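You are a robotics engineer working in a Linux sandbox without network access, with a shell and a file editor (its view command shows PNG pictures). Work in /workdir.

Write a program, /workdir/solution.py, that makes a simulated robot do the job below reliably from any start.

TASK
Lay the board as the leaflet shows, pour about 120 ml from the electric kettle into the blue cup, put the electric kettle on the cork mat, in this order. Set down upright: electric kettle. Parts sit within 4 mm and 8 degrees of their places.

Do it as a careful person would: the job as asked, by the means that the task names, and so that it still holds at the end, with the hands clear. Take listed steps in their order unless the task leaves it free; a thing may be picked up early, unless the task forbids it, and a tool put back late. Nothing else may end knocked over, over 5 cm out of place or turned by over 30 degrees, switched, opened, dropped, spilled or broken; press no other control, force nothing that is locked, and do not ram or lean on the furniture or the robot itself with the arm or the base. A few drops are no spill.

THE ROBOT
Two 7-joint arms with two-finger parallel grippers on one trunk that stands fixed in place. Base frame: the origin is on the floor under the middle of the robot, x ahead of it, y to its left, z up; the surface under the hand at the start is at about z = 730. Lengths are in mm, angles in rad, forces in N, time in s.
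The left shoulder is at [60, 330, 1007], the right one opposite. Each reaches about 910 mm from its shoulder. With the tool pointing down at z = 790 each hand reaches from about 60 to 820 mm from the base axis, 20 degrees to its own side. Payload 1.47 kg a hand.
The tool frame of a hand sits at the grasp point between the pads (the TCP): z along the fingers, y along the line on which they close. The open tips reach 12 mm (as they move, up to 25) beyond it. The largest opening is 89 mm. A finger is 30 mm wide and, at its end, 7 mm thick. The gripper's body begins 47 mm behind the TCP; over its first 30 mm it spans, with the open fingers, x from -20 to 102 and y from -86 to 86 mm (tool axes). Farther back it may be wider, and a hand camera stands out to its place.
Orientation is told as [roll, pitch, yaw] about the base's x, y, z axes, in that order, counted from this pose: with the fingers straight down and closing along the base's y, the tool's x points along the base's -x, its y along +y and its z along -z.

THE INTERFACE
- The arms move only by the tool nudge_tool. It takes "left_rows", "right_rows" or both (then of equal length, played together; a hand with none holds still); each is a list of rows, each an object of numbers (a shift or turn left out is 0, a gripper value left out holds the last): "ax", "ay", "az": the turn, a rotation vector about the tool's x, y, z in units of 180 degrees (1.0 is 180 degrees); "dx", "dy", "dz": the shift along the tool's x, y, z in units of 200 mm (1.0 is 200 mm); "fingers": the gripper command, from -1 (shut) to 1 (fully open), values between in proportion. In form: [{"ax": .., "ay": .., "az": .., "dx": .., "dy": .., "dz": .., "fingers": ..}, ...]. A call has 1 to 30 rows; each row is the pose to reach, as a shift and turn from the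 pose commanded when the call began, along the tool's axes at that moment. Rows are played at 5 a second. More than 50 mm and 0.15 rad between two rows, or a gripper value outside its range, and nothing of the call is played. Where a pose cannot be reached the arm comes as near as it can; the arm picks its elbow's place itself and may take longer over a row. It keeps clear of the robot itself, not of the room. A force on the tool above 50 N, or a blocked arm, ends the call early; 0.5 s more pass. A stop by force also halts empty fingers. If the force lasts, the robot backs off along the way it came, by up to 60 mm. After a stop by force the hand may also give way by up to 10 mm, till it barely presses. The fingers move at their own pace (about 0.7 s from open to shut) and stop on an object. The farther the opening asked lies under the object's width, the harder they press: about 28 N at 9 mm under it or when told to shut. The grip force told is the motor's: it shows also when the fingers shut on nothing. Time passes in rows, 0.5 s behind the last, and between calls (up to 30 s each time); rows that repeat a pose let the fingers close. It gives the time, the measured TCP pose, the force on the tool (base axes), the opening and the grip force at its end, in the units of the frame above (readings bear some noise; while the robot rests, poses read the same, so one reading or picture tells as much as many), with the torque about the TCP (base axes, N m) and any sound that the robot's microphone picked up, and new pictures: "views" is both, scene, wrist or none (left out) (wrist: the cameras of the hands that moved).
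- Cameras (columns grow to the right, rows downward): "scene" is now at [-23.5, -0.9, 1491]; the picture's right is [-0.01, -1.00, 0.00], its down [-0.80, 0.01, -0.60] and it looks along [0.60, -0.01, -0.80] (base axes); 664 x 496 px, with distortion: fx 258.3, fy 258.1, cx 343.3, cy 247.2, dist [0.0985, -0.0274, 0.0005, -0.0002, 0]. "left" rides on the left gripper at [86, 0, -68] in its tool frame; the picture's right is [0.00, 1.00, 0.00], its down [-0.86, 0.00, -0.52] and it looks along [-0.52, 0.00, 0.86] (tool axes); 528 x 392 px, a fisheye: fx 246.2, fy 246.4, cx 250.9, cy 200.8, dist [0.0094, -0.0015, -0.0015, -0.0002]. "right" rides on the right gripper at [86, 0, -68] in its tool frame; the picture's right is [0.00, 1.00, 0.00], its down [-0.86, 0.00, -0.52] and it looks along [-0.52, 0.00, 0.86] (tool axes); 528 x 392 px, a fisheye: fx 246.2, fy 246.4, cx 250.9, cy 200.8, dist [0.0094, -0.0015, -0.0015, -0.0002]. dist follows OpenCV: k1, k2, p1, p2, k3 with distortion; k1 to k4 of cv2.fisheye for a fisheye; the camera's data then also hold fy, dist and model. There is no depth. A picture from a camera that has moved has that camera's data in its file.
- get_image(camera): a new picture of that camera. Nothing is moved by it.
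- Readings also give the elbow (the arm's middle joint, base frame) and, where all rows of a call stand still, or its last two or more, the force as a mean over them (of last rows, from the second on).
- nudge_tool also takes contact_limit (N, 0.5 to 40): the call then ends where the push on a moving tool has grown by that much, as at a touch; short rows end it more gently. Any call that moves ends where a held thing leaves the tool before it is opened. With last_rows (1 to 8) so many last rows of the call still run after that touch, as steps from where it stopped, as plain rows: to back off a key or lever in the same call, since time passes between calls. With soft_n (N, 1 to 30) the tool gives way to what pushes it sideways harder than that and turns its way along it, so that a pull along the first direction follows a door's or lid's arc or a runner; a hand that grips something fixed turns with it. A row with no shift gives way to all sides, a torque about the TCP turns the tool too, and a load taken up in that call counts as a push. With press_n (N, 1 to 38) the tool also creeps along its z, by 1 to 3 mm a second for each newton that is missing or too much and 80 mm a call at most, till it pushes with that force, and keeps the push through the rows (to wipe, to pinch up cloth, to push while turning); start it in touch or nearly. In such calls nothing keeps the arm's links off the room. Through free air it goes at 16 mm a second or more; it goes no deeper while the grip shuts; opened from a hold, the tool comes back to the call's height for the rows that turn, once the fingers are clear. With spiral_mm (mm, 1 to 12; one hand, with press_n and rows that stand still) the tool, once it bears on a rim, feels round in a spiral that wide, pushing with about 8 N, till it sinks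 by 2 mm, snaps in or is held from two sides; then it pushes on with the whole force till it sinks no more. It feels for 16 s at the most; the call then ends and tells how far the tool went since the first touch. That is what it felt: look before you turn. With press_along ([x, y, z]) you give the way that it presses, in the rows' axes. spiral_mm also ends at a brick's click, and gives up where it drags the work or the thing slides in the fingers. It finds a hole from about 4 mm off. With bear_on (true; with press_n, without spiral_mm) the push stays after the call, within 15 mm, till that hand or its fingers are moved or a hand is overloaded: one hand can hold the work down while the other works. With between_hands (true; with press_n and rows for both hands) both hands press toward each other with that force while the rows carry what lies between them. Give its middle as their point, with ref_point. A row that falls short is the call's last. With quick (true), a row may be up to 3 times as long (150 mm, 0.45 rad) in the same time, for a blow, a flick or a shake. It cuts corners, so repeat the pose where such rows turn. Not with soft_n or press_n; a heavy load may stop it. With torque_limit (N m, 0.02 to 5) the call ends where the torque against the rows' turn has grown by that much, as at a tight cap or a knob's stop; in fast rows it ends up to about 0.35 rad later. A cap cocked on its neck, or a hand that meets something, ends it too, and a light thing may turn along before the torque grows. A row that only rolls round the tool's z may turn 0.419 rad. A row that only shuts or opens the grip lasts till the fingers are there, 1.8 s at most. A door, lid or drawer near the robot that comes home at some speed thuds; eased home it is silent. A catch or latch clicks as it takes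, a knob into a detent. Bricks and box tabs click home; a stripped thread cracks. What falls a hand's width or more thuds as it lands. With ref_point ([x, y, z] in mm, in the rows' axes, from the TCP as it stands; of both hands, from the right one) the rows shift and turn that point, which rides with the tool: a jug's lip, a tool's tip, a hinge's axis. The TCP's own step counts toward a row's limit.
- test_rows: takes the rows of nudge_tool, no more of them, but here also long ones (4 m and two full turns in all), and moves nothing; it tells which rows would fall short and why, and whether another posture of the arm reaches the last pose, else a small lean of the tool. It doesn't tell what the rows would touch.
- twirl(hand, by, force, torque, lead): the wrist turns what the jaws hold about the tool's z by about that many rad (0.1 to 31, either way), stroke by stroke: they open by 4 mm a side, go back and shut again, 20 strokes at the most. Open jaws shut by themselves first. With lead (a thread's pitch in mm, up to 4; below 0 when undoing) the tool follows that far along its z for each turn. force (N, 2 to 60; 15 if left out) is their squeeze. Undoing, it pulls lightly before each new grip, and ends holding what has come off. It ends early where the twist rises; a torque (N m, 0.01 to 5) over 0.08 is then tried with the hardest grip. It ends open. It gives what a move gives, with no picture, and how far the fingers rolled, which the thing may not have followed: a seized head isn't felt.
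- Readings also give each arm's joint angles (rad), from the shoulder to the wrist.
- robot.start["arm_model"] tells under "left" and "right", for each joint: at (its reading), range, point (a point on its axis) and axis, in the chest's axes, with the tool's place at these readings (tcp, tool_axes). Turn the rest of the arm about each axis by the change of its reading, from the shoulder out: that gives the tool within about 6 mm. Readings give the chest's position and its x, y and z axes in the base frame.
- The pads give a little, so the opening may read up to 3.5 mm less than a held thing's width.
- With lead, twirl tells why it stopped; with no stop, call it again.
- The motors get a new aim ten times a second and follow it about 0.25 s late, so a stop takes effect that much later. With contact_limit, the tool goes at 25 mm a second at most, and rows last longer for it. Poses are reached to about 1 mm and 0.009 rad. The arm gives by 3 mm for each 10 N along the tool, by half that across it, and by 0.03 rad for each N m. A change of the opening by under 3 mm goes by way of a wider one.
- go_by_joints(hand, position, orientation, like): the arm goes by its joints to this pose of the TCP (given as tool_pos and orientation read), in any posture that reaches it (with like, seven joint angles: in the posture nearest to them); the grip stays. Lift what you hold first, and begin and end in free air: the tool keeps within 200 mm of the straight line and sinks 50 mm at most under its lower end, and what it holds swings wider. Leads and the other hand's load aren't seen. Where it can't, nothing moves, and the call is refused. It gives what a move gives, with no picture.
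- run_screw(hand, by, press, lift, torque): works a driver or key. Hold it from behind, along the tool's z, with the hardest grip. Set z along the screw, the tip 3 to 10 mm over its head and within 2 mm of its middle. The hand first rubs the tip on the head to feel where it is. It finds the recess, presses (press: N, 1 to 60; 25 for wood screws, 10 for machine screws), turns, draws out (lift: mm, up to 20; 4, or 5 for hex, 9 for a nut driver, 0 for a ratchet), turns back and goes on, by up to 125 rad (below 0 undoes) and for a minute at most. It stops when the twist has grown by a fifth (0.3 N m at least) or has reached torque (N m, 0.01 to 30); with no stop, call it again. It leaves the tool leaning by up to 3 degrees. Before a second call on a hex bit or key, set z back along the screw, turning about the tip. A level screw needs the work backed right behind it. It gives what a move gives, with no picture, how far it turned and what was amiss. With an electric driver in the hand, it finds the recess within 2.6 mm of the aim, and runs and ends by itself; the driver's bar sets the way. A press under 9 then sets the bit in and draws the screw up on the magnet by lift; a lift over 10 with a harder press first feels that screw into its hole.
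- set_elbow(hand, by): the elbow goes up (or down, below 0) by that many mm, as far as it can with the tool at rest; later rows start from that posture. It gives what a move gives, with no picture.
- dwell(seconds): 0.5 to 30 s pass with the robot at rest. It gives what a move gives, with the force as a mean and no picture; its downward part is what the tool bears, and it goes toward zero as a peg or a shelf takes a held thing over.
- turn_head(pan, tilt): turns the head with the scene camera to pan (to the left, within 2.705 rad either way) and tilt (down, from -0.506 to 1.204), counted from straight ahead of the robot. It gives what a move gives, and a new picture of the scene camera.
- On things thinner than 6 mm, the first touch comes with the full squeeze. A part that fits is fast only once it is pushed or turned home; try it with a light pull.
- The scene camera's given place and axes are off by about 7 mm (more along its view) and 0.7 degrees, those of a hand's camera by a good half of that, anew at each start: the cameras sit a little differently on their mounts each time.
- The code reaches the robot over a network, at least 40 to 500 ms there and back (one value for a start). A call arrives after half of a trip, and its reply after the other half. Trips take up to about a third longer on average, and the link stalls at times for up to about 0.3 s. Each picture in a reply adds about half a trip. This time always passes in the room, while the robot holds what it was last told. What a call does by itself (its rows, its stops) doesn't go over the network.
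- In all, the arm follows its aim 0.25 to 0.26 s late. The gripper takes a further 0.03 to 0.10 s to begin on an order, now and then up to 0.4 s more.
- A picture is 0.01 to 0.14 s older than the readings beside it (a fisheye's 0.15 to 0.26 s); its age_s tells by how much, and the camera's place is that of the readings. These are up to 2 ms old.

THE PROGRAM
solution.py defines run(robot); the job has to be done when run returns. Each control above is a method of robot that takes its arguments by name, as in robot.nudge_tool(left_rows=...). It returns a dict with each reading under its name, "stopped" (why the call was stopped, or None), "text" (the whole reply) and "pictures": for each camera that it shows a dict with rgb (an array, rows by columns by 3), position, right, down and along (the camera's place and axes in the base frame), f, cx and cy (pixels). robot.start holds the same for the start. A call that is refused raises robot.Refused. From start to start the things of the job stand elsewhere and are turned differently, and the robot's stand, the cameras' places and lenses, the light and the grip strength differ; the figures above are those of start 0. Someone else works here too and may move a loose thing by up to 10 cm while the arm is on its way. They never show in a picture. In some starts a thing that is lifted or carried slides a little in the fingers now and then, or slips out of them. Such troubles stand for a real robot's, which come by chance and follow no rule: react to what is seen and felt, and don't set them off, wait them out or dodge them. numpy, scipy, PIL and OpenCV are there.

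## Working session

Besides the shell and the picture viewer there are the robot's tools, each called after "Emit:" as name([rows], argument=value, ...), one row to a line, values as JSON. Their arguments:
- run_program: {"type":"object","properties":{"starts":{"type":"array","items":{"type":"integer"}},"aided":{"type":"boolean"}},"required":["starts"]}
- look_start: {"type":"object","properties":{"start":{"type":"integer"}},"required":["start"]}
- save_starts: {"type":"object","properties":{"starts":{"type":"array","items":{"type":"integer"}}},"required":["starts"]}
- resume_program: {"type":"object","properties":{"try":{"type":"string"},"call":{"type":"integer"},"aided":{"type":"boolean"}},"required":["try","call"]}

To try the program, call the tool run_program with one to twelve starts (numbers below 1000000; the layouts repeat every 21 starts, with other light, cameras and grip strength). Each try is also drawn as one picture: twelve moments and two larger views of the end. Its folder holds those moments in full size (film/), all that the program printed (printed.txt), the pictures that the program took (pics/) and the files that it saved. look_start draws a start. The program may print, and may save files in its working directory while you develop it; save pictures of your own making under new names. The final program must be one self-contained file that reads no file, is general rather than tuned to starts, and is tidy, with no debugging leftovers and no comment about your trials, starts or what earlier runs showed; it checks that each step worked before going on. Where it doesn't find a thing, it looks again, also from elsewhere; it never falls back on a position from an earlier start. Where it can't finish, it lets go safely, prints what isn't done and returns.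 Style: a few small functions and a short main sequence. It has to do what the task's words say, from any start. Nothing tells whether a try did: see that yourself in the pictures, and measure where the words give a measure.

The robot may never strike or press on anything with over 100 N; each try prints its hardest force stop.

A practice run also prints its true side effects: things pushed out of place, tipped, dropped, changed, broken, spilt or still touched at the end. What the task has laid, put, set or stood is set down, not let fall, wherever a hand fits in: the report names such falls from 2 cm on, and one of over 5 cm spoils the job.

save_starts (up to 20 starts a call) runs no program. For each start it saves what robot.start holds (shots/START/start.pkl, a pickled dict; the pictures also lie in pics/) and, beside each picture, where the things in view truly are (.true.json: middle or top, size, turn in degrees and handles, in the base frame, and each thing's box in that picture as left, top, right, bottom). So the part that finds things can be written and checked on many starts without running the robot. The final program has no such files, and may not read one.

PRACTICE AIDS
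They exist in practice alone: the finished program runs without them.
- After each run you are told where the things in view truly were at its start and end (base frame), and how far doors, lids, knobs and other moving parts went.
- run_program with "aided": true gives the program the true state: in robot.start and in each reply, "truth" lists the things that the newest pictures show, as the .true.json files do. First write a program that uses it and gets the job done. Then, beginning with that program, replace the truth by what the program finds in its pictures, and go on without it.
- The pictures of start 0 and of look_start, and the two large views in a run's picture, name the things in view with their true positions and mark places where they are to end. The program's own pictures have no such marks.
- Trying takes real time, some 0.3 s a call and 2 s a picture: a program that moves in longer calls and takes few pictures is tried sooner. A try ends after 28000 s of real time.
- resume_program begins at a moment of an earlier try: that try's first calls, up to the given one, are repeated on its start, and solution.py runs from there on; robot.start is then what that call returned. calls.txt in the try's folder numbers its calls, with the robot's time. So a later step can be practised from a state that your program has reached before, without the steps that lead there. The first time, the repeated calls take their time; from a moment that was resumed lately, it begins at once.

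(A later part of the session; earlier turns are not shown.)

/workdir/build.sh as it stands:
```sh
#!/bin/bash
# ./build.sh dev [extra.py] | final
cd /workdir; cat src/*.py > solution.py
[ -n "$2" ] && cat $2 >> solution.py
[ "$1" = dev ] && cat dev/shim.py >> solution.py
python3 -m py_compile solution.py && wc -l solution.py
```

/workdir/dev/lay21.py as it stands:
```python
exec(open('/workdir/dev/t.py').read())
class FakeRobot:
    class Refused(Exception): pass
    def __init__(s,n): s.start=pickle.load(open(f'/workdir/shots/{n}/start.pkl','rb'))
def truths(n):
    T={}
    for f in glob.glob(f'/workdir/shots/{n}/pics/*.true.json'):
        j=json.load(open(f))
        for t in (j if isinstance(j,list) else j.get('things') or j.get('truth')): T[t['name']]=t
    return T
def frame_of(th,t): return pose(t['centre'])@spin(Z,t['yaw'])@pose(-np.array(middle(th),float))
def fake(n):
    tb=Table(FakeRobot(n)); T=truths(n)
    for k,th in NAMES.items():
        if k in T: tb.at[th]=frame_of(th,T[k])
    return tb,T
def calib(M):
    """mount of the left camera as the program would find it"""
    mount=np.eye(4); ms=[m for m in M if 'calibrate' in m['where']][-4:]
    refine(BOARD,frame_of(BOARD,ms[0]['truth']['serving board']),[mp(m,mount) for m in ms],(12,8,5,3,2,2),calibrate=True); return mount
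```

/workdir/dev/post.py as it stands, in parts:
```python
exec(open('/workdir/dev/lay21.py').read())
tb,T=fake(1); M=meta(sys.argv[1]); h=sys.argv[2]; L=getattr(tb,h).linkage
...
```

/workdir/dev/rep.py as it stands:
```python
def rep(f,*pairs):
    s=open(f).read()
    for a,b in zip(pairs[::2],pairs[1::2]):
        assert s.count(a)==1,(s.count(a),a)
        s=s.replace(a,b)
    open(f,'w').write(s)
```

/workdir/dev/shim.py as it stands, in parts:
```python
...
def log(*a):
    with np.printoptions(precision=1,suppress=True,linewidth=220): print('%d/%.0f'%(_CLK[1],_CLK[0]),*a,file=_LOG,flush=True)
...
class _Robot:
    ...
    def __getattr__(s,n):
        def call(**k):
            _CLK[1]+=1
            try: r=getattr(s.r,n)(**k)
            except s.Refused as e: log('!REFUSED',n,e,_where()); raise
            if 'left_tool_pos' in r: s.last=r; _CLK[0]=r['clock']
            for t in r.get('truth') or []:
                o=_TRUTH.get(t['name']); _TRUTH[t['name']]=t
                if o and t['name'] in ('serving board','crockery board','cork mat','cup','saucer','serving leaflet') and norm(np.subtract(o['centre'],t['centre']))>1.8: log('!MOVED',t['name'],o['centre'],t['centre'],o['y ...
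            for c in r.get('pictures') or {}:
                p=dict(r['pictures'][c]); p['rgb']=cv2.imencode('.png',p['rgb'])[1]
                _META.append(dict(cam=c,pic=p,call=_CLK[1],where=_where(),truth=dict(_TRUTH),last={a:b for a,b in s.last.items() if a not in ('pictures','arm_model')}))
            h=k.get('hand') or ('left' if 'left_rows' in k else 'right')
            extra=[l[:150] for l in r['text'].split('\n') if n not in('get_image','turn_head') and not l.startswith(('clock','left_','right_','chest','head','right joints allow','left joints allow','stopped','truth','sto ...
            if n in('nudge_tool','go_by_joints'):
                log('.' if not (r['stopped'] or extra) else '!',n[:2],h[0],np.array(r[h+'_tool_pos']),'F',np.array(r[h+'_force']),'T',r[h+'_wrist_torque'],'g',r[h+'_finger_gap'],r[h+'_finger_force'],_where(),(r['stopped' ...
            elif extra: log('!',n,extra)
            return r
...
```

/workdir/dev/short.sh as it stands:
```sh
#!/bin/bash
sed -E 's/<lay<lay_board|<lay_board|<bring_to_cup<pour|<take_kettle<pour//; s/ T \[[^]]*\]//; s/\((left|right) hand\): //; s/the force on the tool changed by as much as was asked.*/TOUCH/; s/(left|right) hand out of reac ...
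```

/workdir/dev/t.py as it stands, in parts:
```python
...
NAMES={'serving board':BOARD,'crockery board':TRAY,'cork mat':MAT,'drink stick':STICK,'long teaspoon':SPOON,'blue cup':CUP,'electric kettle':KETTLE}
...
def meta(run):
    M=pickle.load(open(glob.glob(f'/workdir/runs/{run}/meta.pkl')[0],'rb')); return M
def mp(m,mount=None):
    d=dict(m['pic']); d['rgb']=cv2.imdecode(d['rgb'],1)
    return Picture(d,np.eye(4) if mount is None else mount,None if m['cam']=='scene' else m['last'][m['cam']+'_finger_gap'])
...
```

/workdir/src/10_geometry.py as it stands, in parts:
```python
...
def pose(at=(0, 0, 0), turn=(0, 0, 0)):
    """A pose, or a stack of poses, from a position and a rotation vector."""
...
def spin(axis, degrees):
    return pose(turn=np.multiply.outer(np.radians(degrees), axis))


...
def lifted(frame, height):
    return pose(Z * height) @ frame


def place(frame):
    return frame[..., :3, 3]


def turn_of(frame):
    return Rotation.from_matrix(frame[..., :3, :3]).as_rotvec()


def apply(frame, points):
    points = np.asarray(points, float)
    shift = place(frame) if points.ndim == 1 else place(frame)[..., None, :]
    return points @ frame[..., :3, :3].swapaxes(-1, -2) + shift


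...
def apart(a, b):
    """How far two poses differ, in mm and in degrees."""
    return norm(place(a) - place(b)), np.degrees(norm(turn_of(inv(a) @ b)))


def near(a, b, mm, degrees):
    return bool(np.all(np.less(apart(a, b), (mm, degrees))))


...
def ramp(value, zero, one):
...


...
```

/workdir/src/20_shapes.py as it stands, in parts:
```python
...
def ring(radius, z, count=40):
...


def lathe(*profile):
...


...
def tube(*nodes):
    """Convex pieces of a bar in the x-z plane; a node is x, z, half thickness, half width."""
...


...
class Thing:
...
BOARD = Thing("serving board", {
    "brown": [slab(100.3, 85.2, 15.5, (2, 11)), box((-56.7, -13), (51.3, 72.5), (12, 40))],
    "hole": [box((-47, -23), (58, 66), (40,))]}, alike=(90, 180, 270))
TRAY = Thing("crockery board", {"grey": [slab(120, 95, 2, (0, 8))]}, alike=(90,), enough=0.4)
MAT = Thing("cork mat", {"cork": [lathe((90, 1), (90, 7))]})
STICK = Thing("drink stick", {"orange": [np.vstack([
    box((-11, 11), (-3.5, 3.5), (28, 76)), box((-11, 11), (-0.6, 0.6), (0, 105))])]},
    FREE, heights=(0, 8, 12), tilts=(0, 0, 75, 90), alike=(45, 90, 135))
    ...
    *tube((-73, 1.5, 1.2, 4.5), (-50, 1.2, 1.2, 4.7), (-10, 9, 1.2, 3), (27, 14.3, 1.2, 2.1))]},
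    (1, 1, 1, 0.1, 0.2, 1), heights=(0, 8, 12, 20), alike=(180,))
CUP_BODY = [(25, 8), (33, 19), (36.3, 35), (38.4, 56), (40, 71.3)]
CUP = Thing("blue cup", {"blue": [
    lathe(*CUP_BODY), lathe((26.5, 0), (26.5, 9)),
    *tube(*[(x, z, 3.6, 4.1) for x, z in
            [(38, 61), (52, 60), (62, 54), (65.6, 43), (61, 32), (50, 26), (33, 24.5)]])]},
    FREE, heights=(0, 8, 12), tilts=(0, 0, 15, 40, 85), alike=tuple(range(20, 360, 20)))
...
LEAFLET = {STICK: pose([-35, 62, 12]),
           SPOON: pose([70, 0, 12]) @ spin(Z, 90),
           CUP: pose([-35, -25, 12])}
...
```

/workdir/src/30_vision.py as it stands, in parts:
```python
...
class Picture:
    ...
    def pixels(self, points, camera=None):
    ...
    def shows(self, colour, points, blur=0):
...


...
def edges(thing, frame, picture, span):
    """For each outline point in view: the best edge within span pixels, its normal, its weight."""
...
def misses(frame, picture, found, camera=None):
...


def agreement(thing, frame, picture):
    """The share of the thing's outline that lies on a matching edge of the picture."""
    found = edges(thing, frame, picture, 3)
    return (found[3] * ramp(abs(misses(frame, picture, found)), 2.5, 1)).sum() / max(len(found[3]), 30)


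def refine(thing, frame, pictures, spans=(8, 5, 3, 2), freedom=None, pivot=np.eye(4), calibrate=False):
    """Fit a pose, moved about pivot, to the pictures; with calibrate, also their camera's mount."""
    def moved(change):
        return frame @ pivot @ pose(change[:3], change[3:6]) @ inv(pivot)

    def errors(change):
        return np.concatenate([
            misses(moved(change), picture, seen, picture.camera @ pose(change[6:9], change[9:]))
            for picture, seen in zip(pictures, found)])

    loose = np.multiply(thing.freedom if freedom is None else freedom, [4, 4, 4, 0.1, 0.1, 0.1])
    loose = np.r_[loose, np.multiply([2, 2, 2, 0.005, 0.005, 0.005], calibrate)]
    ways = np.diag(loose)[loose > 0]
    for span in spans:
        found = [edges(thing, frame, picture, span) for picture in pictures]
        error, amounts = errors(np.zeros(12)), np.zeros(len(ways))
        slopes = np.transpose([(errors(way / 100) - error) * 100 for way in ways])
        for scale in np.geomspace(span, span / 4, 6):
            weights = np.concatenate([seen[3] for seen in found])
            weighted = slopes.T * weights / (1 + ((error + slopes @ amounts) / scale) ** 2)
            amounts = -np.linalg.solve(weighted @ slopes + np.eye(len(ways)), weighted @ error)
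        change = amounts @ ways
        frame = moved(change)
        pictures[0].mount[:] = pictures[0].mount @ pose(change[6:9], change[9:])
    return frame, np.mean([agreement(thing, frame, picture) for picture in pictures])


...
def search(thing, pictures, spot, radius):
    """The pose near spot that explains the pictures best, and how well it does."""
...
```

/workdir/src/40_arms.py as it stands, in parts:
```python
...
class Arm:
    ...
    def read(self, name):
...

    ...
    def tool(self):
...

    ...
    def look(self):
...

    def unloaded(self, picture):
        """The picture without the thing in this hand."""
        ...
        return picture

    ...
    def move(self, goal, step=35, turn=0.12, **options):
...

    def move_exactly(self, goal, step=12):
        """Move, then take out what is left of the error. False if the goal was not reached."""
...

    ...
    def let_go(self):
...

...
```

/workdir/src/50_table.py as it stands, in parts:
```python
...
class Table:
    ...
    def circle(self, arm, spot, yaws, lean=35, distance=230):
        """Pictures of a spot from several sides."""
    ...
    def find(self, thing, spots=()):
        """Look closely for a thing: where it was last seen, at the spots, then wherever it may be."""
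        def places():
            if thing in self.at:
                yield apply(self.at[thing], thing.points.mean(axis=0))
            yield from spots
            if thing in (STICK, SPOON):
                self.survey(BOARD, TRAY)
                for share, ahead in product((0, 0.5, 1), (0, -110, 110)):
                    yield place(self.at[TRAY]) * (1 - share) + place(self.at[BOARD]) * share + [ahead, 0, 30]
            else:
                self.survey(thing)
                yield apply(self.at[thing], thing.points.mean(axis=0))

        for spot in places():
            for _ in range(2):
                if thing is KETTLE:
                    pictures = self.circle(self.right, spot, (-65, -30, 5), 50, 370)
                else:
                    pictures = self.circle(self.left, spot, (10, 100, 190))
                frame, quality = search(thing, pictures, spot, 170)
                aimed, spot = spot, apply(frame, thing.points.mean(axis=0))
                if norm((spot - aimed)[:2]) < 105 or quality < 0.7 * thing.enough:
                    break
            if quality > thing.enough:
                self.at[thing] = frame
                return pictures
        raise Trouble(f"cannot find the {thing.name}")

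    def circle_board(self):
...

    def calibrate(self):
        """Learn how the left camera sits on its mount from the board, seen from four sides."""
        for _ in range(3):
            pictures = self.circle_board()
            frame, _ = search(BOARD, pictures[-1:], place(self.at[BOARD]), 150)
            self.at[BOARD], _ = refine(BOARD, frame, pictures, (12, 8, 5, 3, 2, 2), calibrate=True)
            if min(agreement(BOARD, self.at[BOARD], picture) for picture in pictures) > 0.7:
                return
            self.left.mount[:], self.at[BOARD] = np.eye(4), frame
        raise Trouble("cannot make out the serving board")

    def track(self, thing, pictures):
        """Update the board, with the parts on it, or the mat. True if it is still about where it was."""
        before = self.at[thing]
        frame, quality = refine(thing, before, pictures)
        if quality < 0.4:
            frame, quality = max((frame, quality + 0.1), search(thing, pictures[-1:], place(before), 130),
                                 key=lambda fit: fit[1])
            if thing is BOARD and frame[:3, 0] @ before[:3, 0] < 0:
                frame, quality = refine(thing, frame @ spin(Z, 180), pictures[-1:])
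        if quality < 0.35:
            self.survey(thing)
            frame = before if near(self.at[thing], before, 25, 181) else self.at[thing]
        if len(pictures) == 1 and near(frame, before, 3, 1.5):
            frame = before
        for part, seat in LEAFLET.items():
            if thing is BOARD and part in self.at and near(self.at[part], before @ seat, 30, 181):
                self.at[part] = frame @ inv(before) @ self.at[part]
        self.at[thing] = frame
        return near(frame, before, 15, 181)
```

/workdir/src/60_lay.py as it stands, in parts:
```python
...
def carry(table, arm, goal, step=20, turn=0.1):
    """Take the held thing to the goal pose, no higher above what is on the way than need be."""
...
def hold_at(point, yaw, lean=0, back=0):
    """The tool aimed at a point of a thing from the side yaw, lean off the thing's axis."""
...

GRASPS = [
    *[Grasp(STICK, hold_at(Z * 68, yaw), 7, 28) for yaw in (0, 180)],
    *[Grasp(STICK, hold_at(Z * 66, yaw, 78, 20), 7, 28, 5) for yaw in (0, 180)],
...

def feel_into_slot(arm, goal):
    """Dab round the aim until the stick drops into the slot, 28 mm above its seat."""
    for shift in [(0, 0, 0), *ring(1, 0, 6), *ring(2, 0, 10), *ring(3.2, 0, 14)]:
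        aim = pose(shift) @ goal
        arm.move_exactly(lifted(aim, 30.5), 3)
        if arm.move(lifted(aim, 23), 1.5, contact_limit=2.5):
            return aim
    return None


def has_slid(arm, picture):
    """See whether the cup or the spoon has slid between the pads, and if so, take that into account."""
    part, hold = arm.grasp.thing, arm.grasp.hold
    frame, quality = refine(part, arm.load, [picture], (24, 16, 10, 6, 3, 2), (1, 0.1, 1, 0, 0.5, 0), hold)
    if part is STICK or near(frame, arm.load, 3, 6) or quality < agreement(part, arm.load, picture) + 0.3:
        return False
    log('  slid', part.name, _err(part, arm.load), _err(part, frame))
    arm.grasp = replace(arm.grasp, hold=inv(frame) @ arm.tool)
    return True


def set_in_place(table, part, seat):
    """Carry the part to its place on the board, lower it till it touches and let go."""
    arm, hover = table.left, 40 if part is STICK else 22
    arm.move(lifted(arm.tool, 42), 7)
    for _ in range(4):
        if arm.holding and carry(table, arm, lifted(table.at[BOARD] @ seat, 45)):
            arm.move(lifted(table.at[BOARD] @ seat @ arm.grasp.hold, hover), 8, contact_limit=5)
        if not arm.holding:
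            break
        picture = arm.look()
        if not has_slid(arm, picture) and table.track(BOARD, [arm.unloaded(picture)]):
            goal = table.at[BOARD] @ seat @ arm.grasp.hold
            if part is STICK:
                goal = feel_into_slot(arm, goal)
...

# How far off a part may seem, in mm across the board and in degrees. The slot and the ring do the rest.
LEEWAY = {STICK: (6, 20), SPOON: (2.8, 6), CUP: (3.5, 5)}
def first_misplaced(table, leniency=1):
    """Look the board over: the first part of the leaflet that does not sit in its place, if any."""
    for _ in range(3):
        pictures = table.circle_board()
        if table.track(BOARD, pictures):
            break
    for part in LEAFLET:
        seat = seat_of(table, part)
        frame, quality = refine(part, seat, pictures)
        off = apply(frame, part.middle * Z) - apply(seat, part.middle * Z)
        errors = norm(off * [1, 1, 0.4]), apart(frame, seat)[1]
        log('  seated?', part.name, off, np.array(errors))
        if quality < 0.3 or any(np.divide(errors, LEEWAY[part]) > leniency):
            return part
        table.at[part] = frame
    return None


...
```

```bash
cd /workdir && cat > /tmp/a.py <<'E'
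exec(open('/workdir/dev/lay21.py').read())
from scipy.optimize import least_squares
np.set_printoptions(precision=1)
for run in ['019_start3','019_start16','019_start12','018_start11','019_start0']:
    M=meta(run); mount=calib(M); m0=mount.copy(); obs=[]; keys={}
    for m in M:
        if m['cam']!='left' or not any(w in m['where'] for w in('calibrate','circle','seize')): continue
        p=mp(m,mount)
        for nm in ('serving board','blue cup','crockery board'):
            t=m['truth'].get(nm)
            if not t or t['tilt']>1: continue
            th=NAMES[nm]; T=frame_of(th,t)
            if norm(place(T)-place(p.camera))>400: continue
            f=edges(th,T,p,4)
            if len(f[3])>30 and f[3].mean()>.6: obs.append((p,T,f,keys.setdefault((nm,*t['centre'],t['yaw']),len(keys))))
    obs=obs[::max(1,len(obs)//60)]
    for lens in (0,1):
        def res(x):
            r=[]
            for p,T,f,k in obs:
                o=x[9+3*k:12+3*k]; u=p.pixels(apply(T@pose([o[0],o[1],0],[0,0,o[2]/57.3]),f[0]),p.stated@m0@pose(x[:3],x[3:6]/573))
                c=np.array([p.lens['cx'],p.lens['cy']]); u=u+lens*((u-c)*x[6]/1000+x[7:9])
                r.append(((u-f[1])*f[2]).sum(1)*f[3])
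            return np.concatenate(r+[x[9:]*1.0,x[6:9]*.01])
        s=least_squares(res,np.zeros(9+3*len(keys)),loss='cauchy',f_scale=.7,max_nfev=12)
        print(run[4:],len(obs),'calib',place(m0),np.degrees(turn_of(m0))*10,'delta',s.x[:3],s.x[3:6],s.x[6:9],'cost %.0f'%s.cost,flush=True)
E
python3 /tmp/a.py | sed -E 's/\[ +/[/g; s/ +/ /g' | head -60
```

```text
start3 115 calib [-2.8 -0.3 -1.9] [-2.2 2.2 3.6] delta [1.5 0.8 -0.2] [0.6 -1.9 -2.7] [-0. -0. 0.] cost 2308
start3 115 calib [-2.8 -0.3 -1.9] [-2.2 2.2 3.6] delta [1.4 0.6 0.8] [3.2 -6.3 -2.9] [-3.6 -2. -1.2] cost 2273
start16 117 calib [1.1 2.5 -1. ] [4.8 2.3 2.9] delta [-0.4 -2.5 -0.4] [-4.7 0.9 -2.3] [0. -0. 0.] cost 1994
start16 117 calib [1.1 2.5 -1. ] [4.8 2.3 2.9] delta [-0.5 -2.5 0.6] [-5.9 -4.3 -2.4] [-3.6 -2.3 0.5] cost 1972
start12 67 calib [4.2 0.9 1.4] [-2.7 6.3 1.4] delta [0.2 -1.2 -0.2] [-3. -0.8 -0. ] [0. -0. -0.] cost 1007
start12 67 calib [4.2 0.9 1.4] [-2.7 6.3 1.4] delta [0.4 -1.4 0.6] [-0.2 1.8 -0.2] [-2.8 1.2 -1.3] cost 994
start11 60 calib [-1.5 -1.6 1.5] [-5.7 8.9 5.8] delta [1. -0. 0.2] [0.6 -0.8 -5.3] [-0. 0. -0.] cost 1091
start11 60 calib [-1.5 -1.6 1.5] [-5.7 8.9 5.8] delta [0.9 -0.2 0.6] [4. -4.4 -5.5] [-1.2 -1.6 -1.5] cost 1078
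start0 71 calib [-2.6 1.5 -4.2] [-4. 3.2 4. ] delta [0.1 -0.4 0.1] [-1.1 1.3 -6.9] [-0. 0. 0.] cost 1193
start0 71 calib [-2.6 1.5 -4.2] [-4. 3.2 4. ] delta [-0.1 -0.3 0.9] [-1. -13. -7.4] [-3.1 -6.2 -0. ] cost 1166
```

```bash
cd /workdir && cat > /tmp/e.py <<'E'
exec(open('/workdir/dev/rep.py').read())
rep('src/20_shapes.py','(1, 1, 1, 0.1, 0.2, 1)','(1, 1, 1, 0.5, 0.2, 1)')
rep('src/50_table.py','(10, 100, 190))','(45, 135, 225))','near(frame, before, 3, 1.5)','near(frame, before, 6, 3)',
'''from the board, seen from four sides."""
        for _ in range(3):
            pictures = self.circle_board()
            frame, _ = search(BOARD, pictures[-1:], place(self.at[BOARD]), 150)
''','''from the board, seen from all round."""
        for _ in range(3):
            pictures = self.circle_board()
            self.at[BOARD], _ = search(BOARD, pictures[-1:], place(self.at[BOARD]), 150)
            pictures += self.circle(self.left, place(self.at[BOARD]), (225, 135, 45), 40, 200)
            frame, _ = search(BOARD, pictures[-1:], place(self.at[BOARD]), 150)
''','for picture in pictures) > 0.7:','for picture in pictures) > 0.6:')
s=open('src/60_lay.py').read()
a=s.index('def feel_into_slot'); b=s.index('# How far off')
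s=s[:a]+'''def feel_into_slot(arm, goal):
    """Dab round the aim until the stick sinks below the slot's rim, 28 mm above its seat."""
    rim = 28
    for shift in [(0, 0, 0), *ring(1, 0, 6), *ring(2, 0, 10), *ring(3.2, 0, 14)]:
        aim = pose(shift) @ goal
        arm.move_exactly(lifted(aim, rim + 2.5), 3)
        if arm.move(lifted(aim, rim - 5), 1.5, contact_limit=2.5):
            break
        rim = max(28, arm.tool[2, 3] - goal[2, 3])
    return aim


def set_in_place(table, part, seat):
    """Carry the part to its place on the board, lower it till it touches and let go."""
    arm = table.left
    over, hover = (65, 45) if part is STICK else (45, 22)
    arm.move(lifted(arm.tool, 42), 7)
    for _ in range(4):
        if arm.holding and carry(table, arm, lifted(table.at[BOARD] @ seat, over)):
            arm.move(lifted(table.at[BOARD] @ seat @ arm.grasp.hold, hover), 5, contact_limit=4)
        if not arm.holding:
            break
        if table.track(BOARD, [arm.unloaded(arm.look())]):
            goal = table.at[BOARD] @ seat @ arm.grasp.hold
            if part is STICK:
                goal = feel_into_slot(arm, goal)
            arm.move_exactly(lifted(goal, 8), 3)
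            arm.move(lifted(goal, -3), 1, contact_limit=2.5)
            break
    table.at[part] = arm.load
    arm.let_go()


'''+s[b:]
open('src/60_lay.py','w').write(s)
rep('src/60_lay.py','hold_at(Z * 68, yaw)','hold_at(Z * 90, yaw)','''        frame, quality = refine(part, seat, pictures)
''','''        frame, quality = refine(part, seat, pictures)
        turned = [agreement(part, frame @ spin(Z, turn), pictures) for turn in range(15, 350, 3) if part is CUP]
''','if quality < 0.3 or any','if quality < max([0.3, *turned]) or any')
rep('src/30_vision.py','''def agreement(thing, frame, picture):
    """The share of the thing's outline that lies on a matching edge of the picture."""
    found = edges(thing, frame, picture, 3)
    return (found[3] * ramp(abs(misses(frame, picture, found)), 2.5, 1)).sum() / max(len(found[3]), 30)
''','''def agreement(thing, frame, pictures):
    """The share of the thing's outline that lies on matching edges of the pictures."""
    shares = []
    for picture in pictures:
        found = edges(thing, frame, picture, 3)
        matches = found[3] * ramp(abs(misses(frame, picture, found)), 2.5, 1)
        shares.append(matches.sum() / max(len(matches), 30))
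    return np.mean(shares)
''','np.mean([agreement(thing, frame, picture) for picture in pictures])','agreement(thing, frame, pictures)')
rep('src/50_table.py','self.at[BOARD], picture) for','self.at[BOARD], [picture]) for')
E
python3 /tmp/e.py; cat > /tmp/a.py <<'E'
exec(open('/workdir/dev/lay21.py').read())
for run in ['019_start3','019_start5','019_start16','019_start19','019_start0','019_start12','018_start11','018_start13','018_start14']:
    M=meta(run); mount=calib(M)
    idx=[i for i,m in enumerate(M) if 'first_misplaced' in m['where'] and m['cam']=='left']
    for k in (len(idx)-8,len(idx)-4):
        ms=[M[i] for i in idx[k:k+4]]; t=ms[-1]['truth']['blue cup']
        if abs(t['centre'][2]-778)>2: continue
        ps=[mp(m,mount) for m in ms]
        B=refine(BOARD,frame_of(BOARD,ms[-1]['truth']['serving board']),ps)[0]; out=[]
        for off in (0,10,20,40,120):
            seat=B@LEAFLET[CUP]@spin(Z,off); t0=time.time()
            f,q=refine(CUP,seat,ps); tu=max(agreement(CUP,f@spin(Z,a),ps) for a in range(15,350,3)) if off in(0,120) else 0
            h=np.mean([p.shows('blue',apply(f,[c.mean(0) for c in CUP.main[3:-1]])).mean() for p in ps])
            out.append('%d: %.0f° q%.2f t%.2f h%.2f'%(off,apart(f,seat)[1],q,tu,h))
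        print(run[4:],' | '.join(out),'%.1fs'%(time.time()-t0))
E
python3 /tmp/a.py
```

```text
start3 0: 1° q0.82 t0.54 h0.95 | 10: 11° q0.82 t0.00 h0.95 | 20: 7° q0.51 t0.00 h0.16 | 40: 1° q0.47 t0.00 h0.01 | 120: 3° q0.50 t0.82 h0.16 4.1s
start3 0: 1° q0.81 t0.54 h0.94 | 10: 11° q0.81 t0.00 h0.94 | 20: 2° q0.50 t0.00 h0.05 | 40: 7° q0.48 t0.00 h0.02 | 120: 2° q0.50 t0.78 h0.12 5.2s
start5 0: 1° q0.94 t0.64 h0.93 | 10: 2° q0.60 t0.00 h0.20 | 20: 6° q0.60 t0.00 h0.10 | 40: 3° q0.56 t0.00 h0.06 | 120: 4° q0.58 t0.91 h0.09 4.6s
start5 0: 1° q0.95 t0.64 h0.96 | 10: 3° q0.61 t0.00 h0.13 | 20: 6° q0.61 t0.00 h0.10 | 40: 1° q0.56 t0.00 h0.06 | 120: 4° q0.59 t0.94 h0.10 5.9s
start16 0: 3° q0.84 t0.54 h0.93 | 10: 2° q0.51 t0.00 h0.17 | 20: 10° q0.52 t0.00 h0.11 | 40: 3° q0.48 t0.00 h0.06 | 120: 2° q0.52 t0.74 h0.07 4.5s
start16 0: 4° q0.82 t0.53 h0.93 | 10: 2° q0.50 t0.00 h0.11 | 20: 9° q0.49 t0.00 h0.11 | 40: 2° q0.45 t0.00 h0.06 | 120: 2° q0.47 t0.74 h0.06 4.8s
start19 0: 1° q0.57 t0.90 h0.06 | 10: 1° q0.56 t0.00 h0.03 | 20: 2° q0.55 t0.00 h0.00 | 40: 3° q0.54 t0.00 h0.00 | 120: 1° q0.92 t0.62 h0.89 4.3s
start19 0: 1° q0.55 t0.85 h0.06 | 10: 3° q0.55 t0.00 h0.05 | 20: 1° q0.53 t0.00 h0.00 | 40: 3° q0.52 t0.00 h0.00 | 120: 1° q0.90 t0.61 h0.92 5.8s
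start0 0: 1° q0.89 t0.60 h0.96 | 10: 9° q0.89 t0.00 h0.96 | 20: 3° q0.55 t0.00 h0.07 | 40: 3° q0.53 t0.00 h0.02 | 120: 6° q0.56 t0.88 h0.15 4.2s
start0 0: 1° q0.87 t0.57 h0.97 | 10: 9° q0.88 t0.00 h0.97 | 20: 5° q0.54 t0.00 h0.13 | 40: 1° q0.53 t0.00 h0.02 | 120: 2° q0.56 t0.87 h0.09 4.2s
start12 0: 0° q0.94 t0.67 h0.94 | 10: 2° q0.60 t0.00 h0.19 | 20: 1° q0.58 t0.00 h0.06 | 40: 1° q0.57 t0.00 h0.01 | 120: 6° q0.58 t0.93 h0.07 5.7s
start12 0: 0° q0.92 t0.65 h0.95 | 10: 4° q0.61 t0.00 h0.36 | 20: 0° q0.58 t0.00 h0.07 | 40: 2° q0.56 t0.00 h0.01 | 120: 11° q0.57 t0.92 h0.08 4.3s
start11 0: 1° q0.87 t0.58 h0.93 | 10: 3° q0.54 t0.00 h0.11 | 20: 7° q0.54 t0.00 h0.08 | 40: 0° q0.52 t0.00 h0.06 | 120: 3° q0.53 t0.78 h0.10 4.2s
start13 0: 0° q0.89 t0.60 h0.98 | 10: 2° q0.56 t0.00 h0.14 | 20: 8° q0.56 t0.00 h0.14 | 40: 2° q0.51 t0.00 h0.07 | 120: 5° q0.55 t0.82 h0.10 4.0s
start14 0: 1° q0.79 t0.52 h0.87 | 10: 8° q0.71 t0.00 h0.93 | 20: 5° q0.49 t0.00 h0.09 | 40: 3° q0.46 t0.00 h0.06 | 120: 8° q0.48 t0.72 h0.13 4.1s
```

```bash
cd /workdir && cat > /tmp/e.py <<'E'
exec(open('/workdir/dev/rep.py').read())
rep('src/20_shapes.py','''CUP = Thing("blue cup", {"blue": [
    lathe(*CUP_BODY), lathe((26.5, 0), (26.5, 9)),
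    *tube(*[(x, z, 3.6, 4.1) for x, z in
            [(38, 61), (52, 60), (62, 54), (65.6, 43), (61, 32), (50, 26), (33, 24.5)]])]},''',
'''CUP_HANDLE = [(38, 0, 61), (52, 0, 60), (62, 0, 54), (65.6, 0, 43), (61, 0, 32), (50, 0, 26), (33, 0, 24.5)]
CUP = Thing("blue cup", {"blue": [
    lathe(*CUP_BODY), lathe((26.5, 0), (26.5, 9)), *tube(*[(x, z, 3.6, 4.1) for x, _, z in CUP_HANDLE])]},''')
rep('src/60_lay.py','''        turned = [agreement(part, frame @ spin(Z, turn), pictures) for turn in range(15, 350, 3) if part is CUP]
''','''        if part is CUP:
            quality *= np.mean([picture.shows("blue", apply(frame, CUP_HANDLE[2:5])) for picture in pictures])
''','if quality < max([0.3, *turned]) or any','if quality < 0.3 or any',"part.name, off, np.array(errors))","part.name, off, np.array(errors), 'q%.2f' % quality)")
rep('dev/shim.py',"'stops so far',","'stops so far',")
E
python3 /tmp/e.py; sed -i "s/not l.startswith(('clock'/not l.strip().startswith(('clock'/" dev/shim.py; ./build.sh dev
cat > sm.sh <<'E'
#!/bin/bash
# sm.sh runglob: one-line-per-event summary
for R in /workdir/runs/$1; do L=$R/log.txt
echo "== $(basename $R) grasps: $(grep -oP '  grasp \K(drink|teas|blue)' $L | cut -c1 | tr -d '\n') turns $(grep -c ' turning ' $L) dabs $(grep -c '[0-9] feel_into' $L) $(grep -oP '  heading \S+' $L | tr -d '\n') $(grep -oP '=water.*' $L| tr -d '\n') $(cat $R/printed.txt | head -2)"
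grep -E '=FINAL|=weight|left the tool|CRASH|MOVED|passed its limit|blocked' $L | head -${2:-6} | /workdir/dev/short.sh 140
done
E
chmod +x sm.sh
```

```text
1354 solution.py
```

Emit:
run_program(starts=[40,23,25,27,28,29,30,31,38,39,41,36], aided=true)

```text
start 40: the program ran to its end; ended at 569 s after 343 calls; force stops 0; side effects: none; picture: runs/020_start40/film.png
truly, at the start (base frame, mm): serving board middle [365.0, -17.0, 750.0], turned -72.0 degrees; drink stick middle [281.0, 303.0, 790.0], turned -99.0 degrees; long teaspoon middle [317.0, 211.0, 757.0], turned -9.0 degrees; blue cup middle [508.0, 331.0, 758.0], turned 73.0 degrees; electric kettle middle [713.0, -418.0, 831.0], turned 108.0 degrees; cork mat middle [393.0, -299.0, 734.0], turned -175.0 degrees; crockery board middle [330.0, 295.0, 748.0], turned -99.0 degrees; serving leaflet middle [738.0, 259.0, 863.0], turned -86.0 degrees
truly, at the end (base frame, mm): serving board middle [365.0, -17.0, 750.0], turned -72.0 degrees; drink stick middle [413.0, 37.0, 794.0], turned -72.0 degrees; long teaspoon middle [389.0, -82.0, 749.0], turned 19.0 degrees; blue cup middle [333.0, -5.0, 778.0], turned -69.0 degrees; electric kettle middle [417.0, -327.0, 839.0], turned -44.0 degrees; cork mat middle [393.0, -299.0, 734.0], turned -175.0 degrees; kettle switch middle [458.0, -367.0, 937.0], turned to 0.0 degrees (shut 0.0, open 14.0); kettle lid middle [392.0, -303.0, 932.0], turned to -0.0 degrees (shut 0.0, open 82.0)
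truly, parts that move: kettle switch turns from 0 (shut) to 14 (open) degrees: -0 at the start, -0 to -0 on the way, 0 at the end; kettle lid turns from 0 (shut) to 82 (open) degrees: -0 at the start, -0 to -0 on the way, -0 at the end

start 23: the program ran to its end; ended at 586 s after 301 calls; force stops 0; side effects: none; picture: runs/020_start23/film.png
truly, at the start (base frame, mm): serving board middle [354.0, -79.0, 750.0], turned 144.0 degrees; drink stick middle [337.0, 193.0, 790.0], turned -83.0 degrees; long teaspoon middle [398.0, 114.0, 757.0], turned 7.0 degrees; blue cup middle [476.0, 299.0, 774.0], turned -124.0 degrees; electric kettle middle [684.0, -465.0, 831.0], turned -50.0 degrees; cork mat middle [349.0, -404.0, 734.0], turned 67.0 degrees; crockery board middle [387.0, 199.0, 748.0], turned -83.0 degrees
truly, at the end (base frame, mm): serving board middle [354.0, -77.0, 750.0], turned 144.0 degrees; drink stick middle [346.0, -147.0, 794.0], turned 144.0 degrees; long teaspoon middle [296.0, -37.0, 749.0], turned -127.0 degrees; blue cup middle [385.0, -67.0, 778.0], turned 143.0 degrees; electric kettle middle [376.0, -429.0, 839.0], turned -46.0 degrees; cork mat middle [349.0, -403.0, 734.0], turned 67.0 degrees; kettle switch middle [415.0, -469.0, 937.0], turned to 0.0 degrees (shut 0.0, open 14.0); kettle lid middle [351.0, -403.0, 932.0], turned to -0.0 degrees (shut 0.0, open 82.0)
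truly, parts that move: kettle lid turns from 0 (shut) to 82 (open) degrees: -0 at the start, -0 to -0 on the way, -0 at the end; kettle switch turns from 0 (shut) to 14 (open) degrees: -0 at the start, -0 to -0 on the way, 0 at the end

start 25: the program ran to its end; ended at 24 s after 8 calls; force stops 0; side effects: none; picture: runs/020_start25/film.png
truly, at the start (base frame, mm): serving board middle [393.0, -37.0, 750.0], turned -174.0 degrees; drink stick middle [375.0, 202.0, 790.0], turned -91.0 degrees; long teaspoon middle [424.0, 117.0, 757.0], turned -1.0 degrees; blue cup middle [504.0, 302.0, 774.0], turned 150.0 degrees; electric kettle middle [706.0, -466.0, 831.0], turned -4.0 degrees; cork mat middle [420.0, -324.0, 734.0], turned -52.0 degrees; crockery board middle [425.0, 202.0, 748.0], turned -91.0 degrees
truly, at the end (base frame, mm): serving board middle [393.0, -37.0, 750.0], turned -174.0 degrees; drink stick middle [375.0, 202.0, 790.0], turned -91.0 degrees; long teaspoon middle [424.0, 117.0, 757.0], turned -1.0 degrees; blue cup middle [504.0, 302.0, 774.0], turned 150.0 degrees; electric kettle middle [706.0, -466.0, 831.0], turned -4.0 degrees; cork mat middle [420.0, -324.0, 734.0], turned -52.0 degrees; kettle lid middle [671.0, -463.0, 924.0], turned to -0.0 degrees (shut 0.0, open 82.0)
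truly, parts that move: kettle lid turns from 0 (shut) to 82 (open) degrees: -0 at the start, -0 to -0 on the way, -0 at the end
Stopped, as cannot find the kettle. Not done: lay the board, pour the water, put the kettle on the mat, check the result.

start 27: the program ran to its end; ended at 650 s after 350 calls; force stops 0; side effects: none; picture: runs/020_start27/film.png
truly, at the start (base frame, mm): serving board middle [411.0, 57.0, 750.0], turned -177.0 degrees; drink stick middle [327.0, 371.0, 790.0], turned -90.0 degrees; long teaspoon middle [378.0, 286.0, 757.0], turned 0.0 degrees; blue cup middle [485.0, 459.0, 772.0], turned -93.0 degrees; electric kettle middle [765.0, -399.0, 831.0], turned 70.0 degrees; cork mat middle [457.0, -323.0, 734.0], turned 53.0 degrees; crockery board middle [377.0, 371.0, 748.0], turned -90.0 degrees
truly, at the end (base frame, mm): serving board middle [412.0, 58.0, 750.0], turned -176.0 degrees; drink stick middle [450.0, -2.0, 794.0], turned -176.0 degrees; long teaspoon middle [342.0, 53.0, 749.0], turned -86.0 degrees; blue cup middle [430.0, 85.0, 778.0], turned -177.0 degrees; electric kettle middle [483.0, -350.0, 839.0], turned -43.0 degrees; cork mat middle [457.0, -323.0, 734.0], turned 53.0 degrees; kettle lid middle [458.0, -325.0, 932.0], turned to -0.0 degrees (shut 0.0, open 82.0); kettle switch middle [525.0, -388.0, 937.0], turned to 0.0 degrees (shut 0.0, open 14.0); crockery board middle [377.0, 371.0, 748.0], turned -90.0 degrees
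truly, parts that move: kettle switch turns from 0 (shut) to 14 (open) degrees: -0 at the start, -0 to -0 on the way, 0 at the end; kettle lid turns from 0 (shut) to 82 (open) degrees: -0 at the start, -0 to -0 on the way, -0 at the end

start 28: the program ran to its end; ended at 480 s after 273 calls; force stops 0; side effects: none; picture: runs/020_start28/film.png
truly, at the start (base frame, mm): serving board middle [395.0, 11.0, 750.0], turned 122.0 degrees; drink stick middle [311.0, 285.0, 790.0], turned -85.0 degrees; long teaspoon middle [369.0, 205.0, 757.0], turned 5.0 degrees; blue cup middle [314.0, 394.0, 774.0], turned 20.0 degrees; electric kettle middle [601.0, -349.0, 831.0], turned -85.0 degrees; cork mat middle [312.0, -258.0, 734.0], turned -17.0 degrees; kettle lid middle [598.0, -314.0, 924.0], turned to -0.0 degrees (shut 0.0, open 82.0); cup middle [614.0, -117.0, 767.0], turned -86.0 degrees; saucer middle [613.0, -100.0, 741.0], turned -90.0 degrees; silver sachet middle [587.0, 48.0, 733.0]; crockery board middle [361.0, 290.0, 748.0], turned -85.0 degrees; kettle switch middle [606.0, -405.0, 929.0], turned to -0.0 degrees (shut 0.0, open 14.0)
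truly, at the end (base frame, mm): serving board middle [395.0, 11.0, 750.0], turned 122.0 degrees; drink stick middle [362.0, -52.0, 794.0], turned 122.0 degrees; long teaspoon middle [357.0, 68.0, 749.0], turned -148.0 degrees; blue cup middle [427.0, 8.0, 778.0], turned 122.0 degrees; electric kettle middle [338.0, -281.0, 839.0], turned -46.0 degrees; cork mat middle [312.0, -257.0, 734.0], turned -17.0 degrees; kettle switch middle [378.0, -322.0, 937.0], turned to 0.0 degrees (shut 0.0, open 14.0); kettle lid middle [314.0, -256.0, 932.0], turned to -0.0 degrees (shut 0.0, open 82.0)
truly, parts that move: kettle lid turns from 0 (shut) to 82 (open) degrees: -0 at the start, -0 to -0 on the way, -0 at the end; kettle switch turns from 0 (shut) to 14 (open) degrees: -0 at the start, -0 to -0 on the way, 0 at the end

start 29: the program ran to its end; ended at 574 s after 332 calls; force stops 0; side effects: none; picture: runs/020_start29/film.png
truly, at the start (base frame, mm): serving board middle [407.0, 96.0, 750.0], turned -167.0 degrees; drink stick middle [351.0, 359.0, 790.0], turned -90.0 degrees; long teaspoon middle [401.0, 274.0, 757.0], turned 0.0 degrees; blue cup middle [551.0, 412.0, 766.0], turned 75.0 degrees; electric kettle middle [726.0, -322.0, 831.0], turned 71.0 degrees; cork mat middle [445.0, -201.0, 734.0], turned -59.0 degrees; cup middle [664.0, -67.0, 767.0], turned -86.0 degrees; kettle switch middle [743.0, -269.0, 929.0], turned to -0.0 degrees (shut 0.0, open 14.0)
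truly, at the end (base frame, mm): serving board middle [407.0, 96.0, 750.0], turned -167.0 degrees; drink stick middle [455.0, 44.0, 794.0], turned -166.0 degrees; long teaspoon middle [339.0, 79.0, 749.0], turned -76.0 degrees; blue cup middle [420.0, 124.0, 778.0], turned -167.0 degrees; electric kettle middle [469.0, -231.0, 839.0], turned -43.0 degrees; cork mat middle [445.0, -201.0, 734.0], turned -59.0 degrees; kettle switch middle [510.0, -269.0, 937.0], turned to 0.0 degrees (shut 0.0, open 14.0); kettle lid middle [443.0, -207.0, 932.0], turned to -0.0 degrees (shut 0.0, open 82.0); crockery board middle [400.0, 358.0, 748.0], turned -90.0 degrees
truly, parts that move: kettle switch turns from 0 (shut) to 14 (open) degrees: -0 at the start, -0 to -0 on the way, 0 at the end; kettle lid turns from 0 (shut) to 82 (open) degrees: -0 at the start, -0 to -0 on the way, -0 at the end

start 30: the program ran to its end; ended at 977 s after 480 calls; force stops 0; side effects: none; picture: runs/020_start30/film.png
truly, at the start (base frame, mm): serving board middle [367.0, -1.0, 750.0], turned -156.0 degrees; drink stick middle [281.0, 301.0, 790.0], turned -92.0 degrees; long teaspoon middle [327.0, 214.0, 757.0], turned -2.0 degrees; blue cup middle [383.0, 408.0, 774.0], turned -157.0 degrees; electric kettle middle [658.0, -372.0, 831.0], turned 29.0 degrees; cork mat middle [370.0, -283.0, 734.0], turned -61.0 degrees; crockery board middle [331.0, 299.0, 748.0], turned -92.0 degrees; cup middle [614.0, -117.0, 767.0], turned -86.0 degrees; saucer middle [613.0, -100.0, 741.0], turned -90.0 degrees; silver sachet middle [587.0, 48.0, 733.0]; serving leaflet middle [741.0, 254.0, 863.0], turned -83.0 degrees; kettle lid middle [628.0, -389.0, 924.0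], turned to -0.0 degrees (shut 0.0, open 82.0)
truly, at the end (base frame, mm): serving board middle [367.0, 0.0, 750.0], turned -156.0 degrees; drink stick middle [425.0, -42.0, 794.0], turned -156.0 degrees; long teaspoon middle [302.0, -28.0, 749.0], turned -66.0 degrees; blue cup middle [375.0, 31.0, 778.0], turned -156.0 degrees; electric kettle middle [349.0, -366.0, 839.0], turned -107.0 degrees; cork mat middle [372.0, -282.0, 734.0], turned -55.0 degrees; kettle switch middle [332.0, -420.0, 937.0], turned to 0.0 degrees (shut 0.0, open 14.0); kettle lid middle [360.0, -333.0, 932.0], turned to -0.0 degrees (shut 0.0, open 82.0)
truly, parts that move: kettle lid turns from 0 (shut) to 82 (open) degrees: -0 at the start, -0 to -0 on the way, -0 at the end; kettle switch turns from 0 (shut) to 14 (open) degrees: -0 at the start, -0 to -0 on the way, 0 at the end
Stopped, as cannot get hold of the kettle. Not done: put the kettle on the mat, check the result.

start 31: the program ran to its end; ended at 521 s after 279 calls; force stops 0; side effects: none; picture: runs/020_start31/film.png
truly, at the start (base frame, mm): serving board middle [450.0, -29.0, 750.0], turned -89.0 degrees; drink stick middle [378.0, 267.0, 790.0], turned -93.0 degrees; long teaspoon middle [422.0, 179.0, 757.0], turned -3.0 degrees; blue cup middle [533.0, 274.0, 773.0], turned -155.0 degrees; electric kettle middle [693.0, -431.0, 831.0], turned -87.0 degrees; cork mat middle [387.0, -272.0, 734.0], turned -157.0 degrees; crockery board middle [428.0, 264.0, 748.0], turned -93.0 degrees
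truly, at the end (base frame, mm): serving board middle [451.0, -29.0, 750.0], turned -89.0 degrees; drink stick middle [512.0, 8.0, 794.0], turned -88.0 degrees; long teaspoon middle [453.0, -100.0, 749.0], turned 1.0 degrees; blue cup middle [424.0, -11.0, 778.0], turned -89.0 degrees; electric kettle middle [414.0, -299.0, 839.0], turned -46.0 degrees; cork mat middle [387.0, -272.0, 734.0], turned -157.0 degrees; kettle switch middle [454.0, -340.0, 937.0], turned to 0.0 degrees (shut 0.0, open 14.0); kettle lid middle [390.0, -274.0, 932.0], turned to -0.0 degrees (shut 0.0, open 82.0)
truly, parts that move: kettle switch turns from 0 (shut) to 14 (open) degrees: -0 at the start, -0 to -0 on the way, 0 at the end; kettle lid turns from 0 (shut) to 82 (open) degrees: -0 at the start, -0 to -0 on the way, -0 at the end

start 38: the program ran to its end; ended at 530 s after 292 calls; force stops 0; side effects: none; picture: runs/020_start38/film.png
truly, at the start (base frame, mm): serving board middle [399.0, -24.0, 750.0], turned 30.0 degrees; drink stick middle [368.0, 290.0, 790.0], turned -86.0 degrees; long teaspoon middle [424.0, 209.0, 757.0], turned 4.0 degrees; blue cup middle [427.0, 422.0, 773.0], turned -35.0 degrees; electric kettle middle [794.0, -455.0, 831.0], turned 13.0 degrees; cork mat middle [510.0, -318.0, 734.0], turned 23.0 degrees; crockery board middle [418.0, 294.0, 748.0], turned -86.0 degrees
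truly, at the end (base frame, mm): serving board middle [399.0, -24.0, 750.0], turned 30.0 degrees; drink stick middle [338.0, 12.0, 794.0], turned 30.0 degrees; long teaspoon middle [461.0, 11.0, 749.0], turned 119.0 degrees; blue cup middle [394.0, -57.0, 778.0], turned 30.0 degrees; electric kettle middle [540.0, -344.0, 839.0], turned -45.0 degrees; cork mat middle [510.0, -318.0, 734.0], turned 23.0 degrees; kettle lid middle [515.0, -319.0, 932.0], turned to -0.0 degrees (shut 0.0, open 82.0); kettle switch middle [580.0, -384.0, 937.0], turned to 0.0 degrees (shut 0.0, open 14.0)
truly, parts that move: kettle switch turns from 0 (shut) to 14 (open) degrees: -0 at the start, -0 to -0 on the way, 0 at the end; kettle lid turns from 0 (shut) to 82 (open) degrees: -0 at the start, -0 to -0 on the way, -0 at the end

start 39: the program ran to its end; ended at 593 s after 308 calls; force stops 0; side effects: none; picture: runs/020_start39/film.png
truly, at the start (base frame, mm): serving board middle [416.0, 68.0, 750.0], turned -170.0 degrees; drink stick middle [382.0, 381.0, 790.0], turned -115.0 degrees; long teaspoon middle [390.0, 282.0, 757.0], turned -25.0 degrees; blue cup middle [544.0, 348.0, 772.0], turned -156.0 degrees; electric kettle middle [807.0, -301.0, 831.0], turned 42.0 degrees; cork mat middle [497.0, -259.0, 734.0], turned 101.0 degrees
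truly, at the end (base frame, mm): serving board middle [415.0, 69.0, 750.0], turned -170.0 degrees; drink stick middle [461.0, 14.0, 794.0], turned -170.0 degrees; long teaspoon middle [344.0, 55.0, 749.0], turned -80.0 degrees; blue cup middle [432.0, 96.0, 778.0], turned -174.0 degrees; electric kettle middle [516.0, -291.0, 839.0], turned -39.0 degrees; cork mat middle [497.0, -258.0, 734.0], turned 101.0 degrees; kettle lid middle [489.0, -269.0, 932.0], turned to -0.0 degrees (shut 0.0, open 82.0); kettle switch middle [561.0, -326.0, 937.0], turned to 0.0 degrees (shut 0.0, open 14.0); crockery board middle [426.0, 359.0, 748.0], turned -115.0 degrees
truly, parts that move: kettle switch turns from 0 (shut) to 14 (open) degrees: -0 at the start, -0 to -0 on the way, 0 at the end; kettle lid turns from 0 (shut) to 82 (open) degrees: -0 at the start, -0 to -0 on the way, -0 at the end

start 41: the program ran to its end; ended at 652 s after 305 calls; force stops 0; side effects: none; picture: runs/020_start41/film.png
truly, at the start (base frame, mm): serving board middle [475.0, 102.0, 750.0], turned 16.0 degrees; drink stick middle [469.0, 383.0, 790.0], turned -82.0 degrees; long teaspoon middle [531.0, 306.0, 757.0], turned 8.0 degrees; blue cup middle [519.0, 476.0, 774.0], turned 7.0 degrees; electric kettle middle [714.0, -260.0, 831.0], turned 70.0 degrees; cork mat middle [446.0, -206.0, 734.0], turned 18.0 degrees; crockery board middle [518.0, 390.0, 748.0], turned -82.0 degrees
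truly, at the end (base frame, mm): serving board middle [476.0, 102.0, 750.0], turned 16.0 degrees; drink stick middle [425.0, 151.0, 794.0], turned 16.0 degrees; long teaspoon middle [542.0, 121.0, 749.0], turned 106.0 degrees; blue cup middle [463.0, 72.0, 778.0], turned 17.0 degrees; electric kettle middle [472.0, -230.0, 839.0], turned -46.0 degrees; cork mat middle [446.0, -206.0, 734.0], turned 18.0 degrees; kettle switch middle [511.0, -270.0, 937.0], turned to 0.0 degrees (shut 0.0, open 14.0); kettle lid middle [447.0, -205.0, 932.0], turned to -0.0 degrees (shut 0.0, open 82.0)
truly, parts that move: kettle switch turns from 0 (shut) to 14 (open) degrees: -0 at the start, -0 to -0 on the way, 0 at the end; kettle lid turns from 0 (shut) to 82 (open) degrees: -0 at the start, -0 to -0 on the way, -0 at the end

start 36: the program ran to its end; ended at 566 s after 338 calls; force stops 0; side effects: none; picture: runs/020_start36/film.png
truly, at the start (base frame, mm): serving board middle [350.0, 26.0, 750.0], turned -24.0 degrees; drink stick middle [268.0, 299.0, 790.0], turned -86.0 degrees; long teaspoon middle [325.0, 219.0, 757.0], turned 4.0 degrees; blue cup middle [459.0, 377.0, 764.0], turned -13.0 degrees; electric kettle middle [728.0, -433.0, 831.0], turned -88.0 degrees; cork mat middle [409.0, -296.0, 734.0], turned -18.0 degrees; crockery board middle [318.0, 303.0, 748.0], turned -86.0 degrees
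truly, at the end (base frame, mm): serving board middle [350.0, 26.0, 750.0], turned -24.0 degrees; drink stick middle [343.0, 96.0, 794.0], turned -23.0 degrees; long teaspoon middle [414.0, -2.0, 749.0], turned 66.0 degrees; blue cup middle [322.0, 9.0, 778.0], turned -23.0 degrees; electric kettle middle [435.0, -322.0, 839.0], turned -46.0 degrees; cork mat middle [409.0, -296.0, 734.0], turned -18.0 degrees; kettle switch middle [475.0, -363.0, 937.0], turned to 0.0 degrees (shut 0.0, open 14.0); kettle lid middle [411.0, -297.0, 932.0], turned to -0.0 degrees (shut 0.0, open 82.0)
truly, parts that move: kettle lid turns from 0 (shut) to 82 (open) degrees: -0 at the start, -0 to -0 on the way, -0 at the end; kettle switch turns from 0 (shut) to 14 (open) degrees: -0 at the start, -0 to -0 on the way, 0 at the end
```

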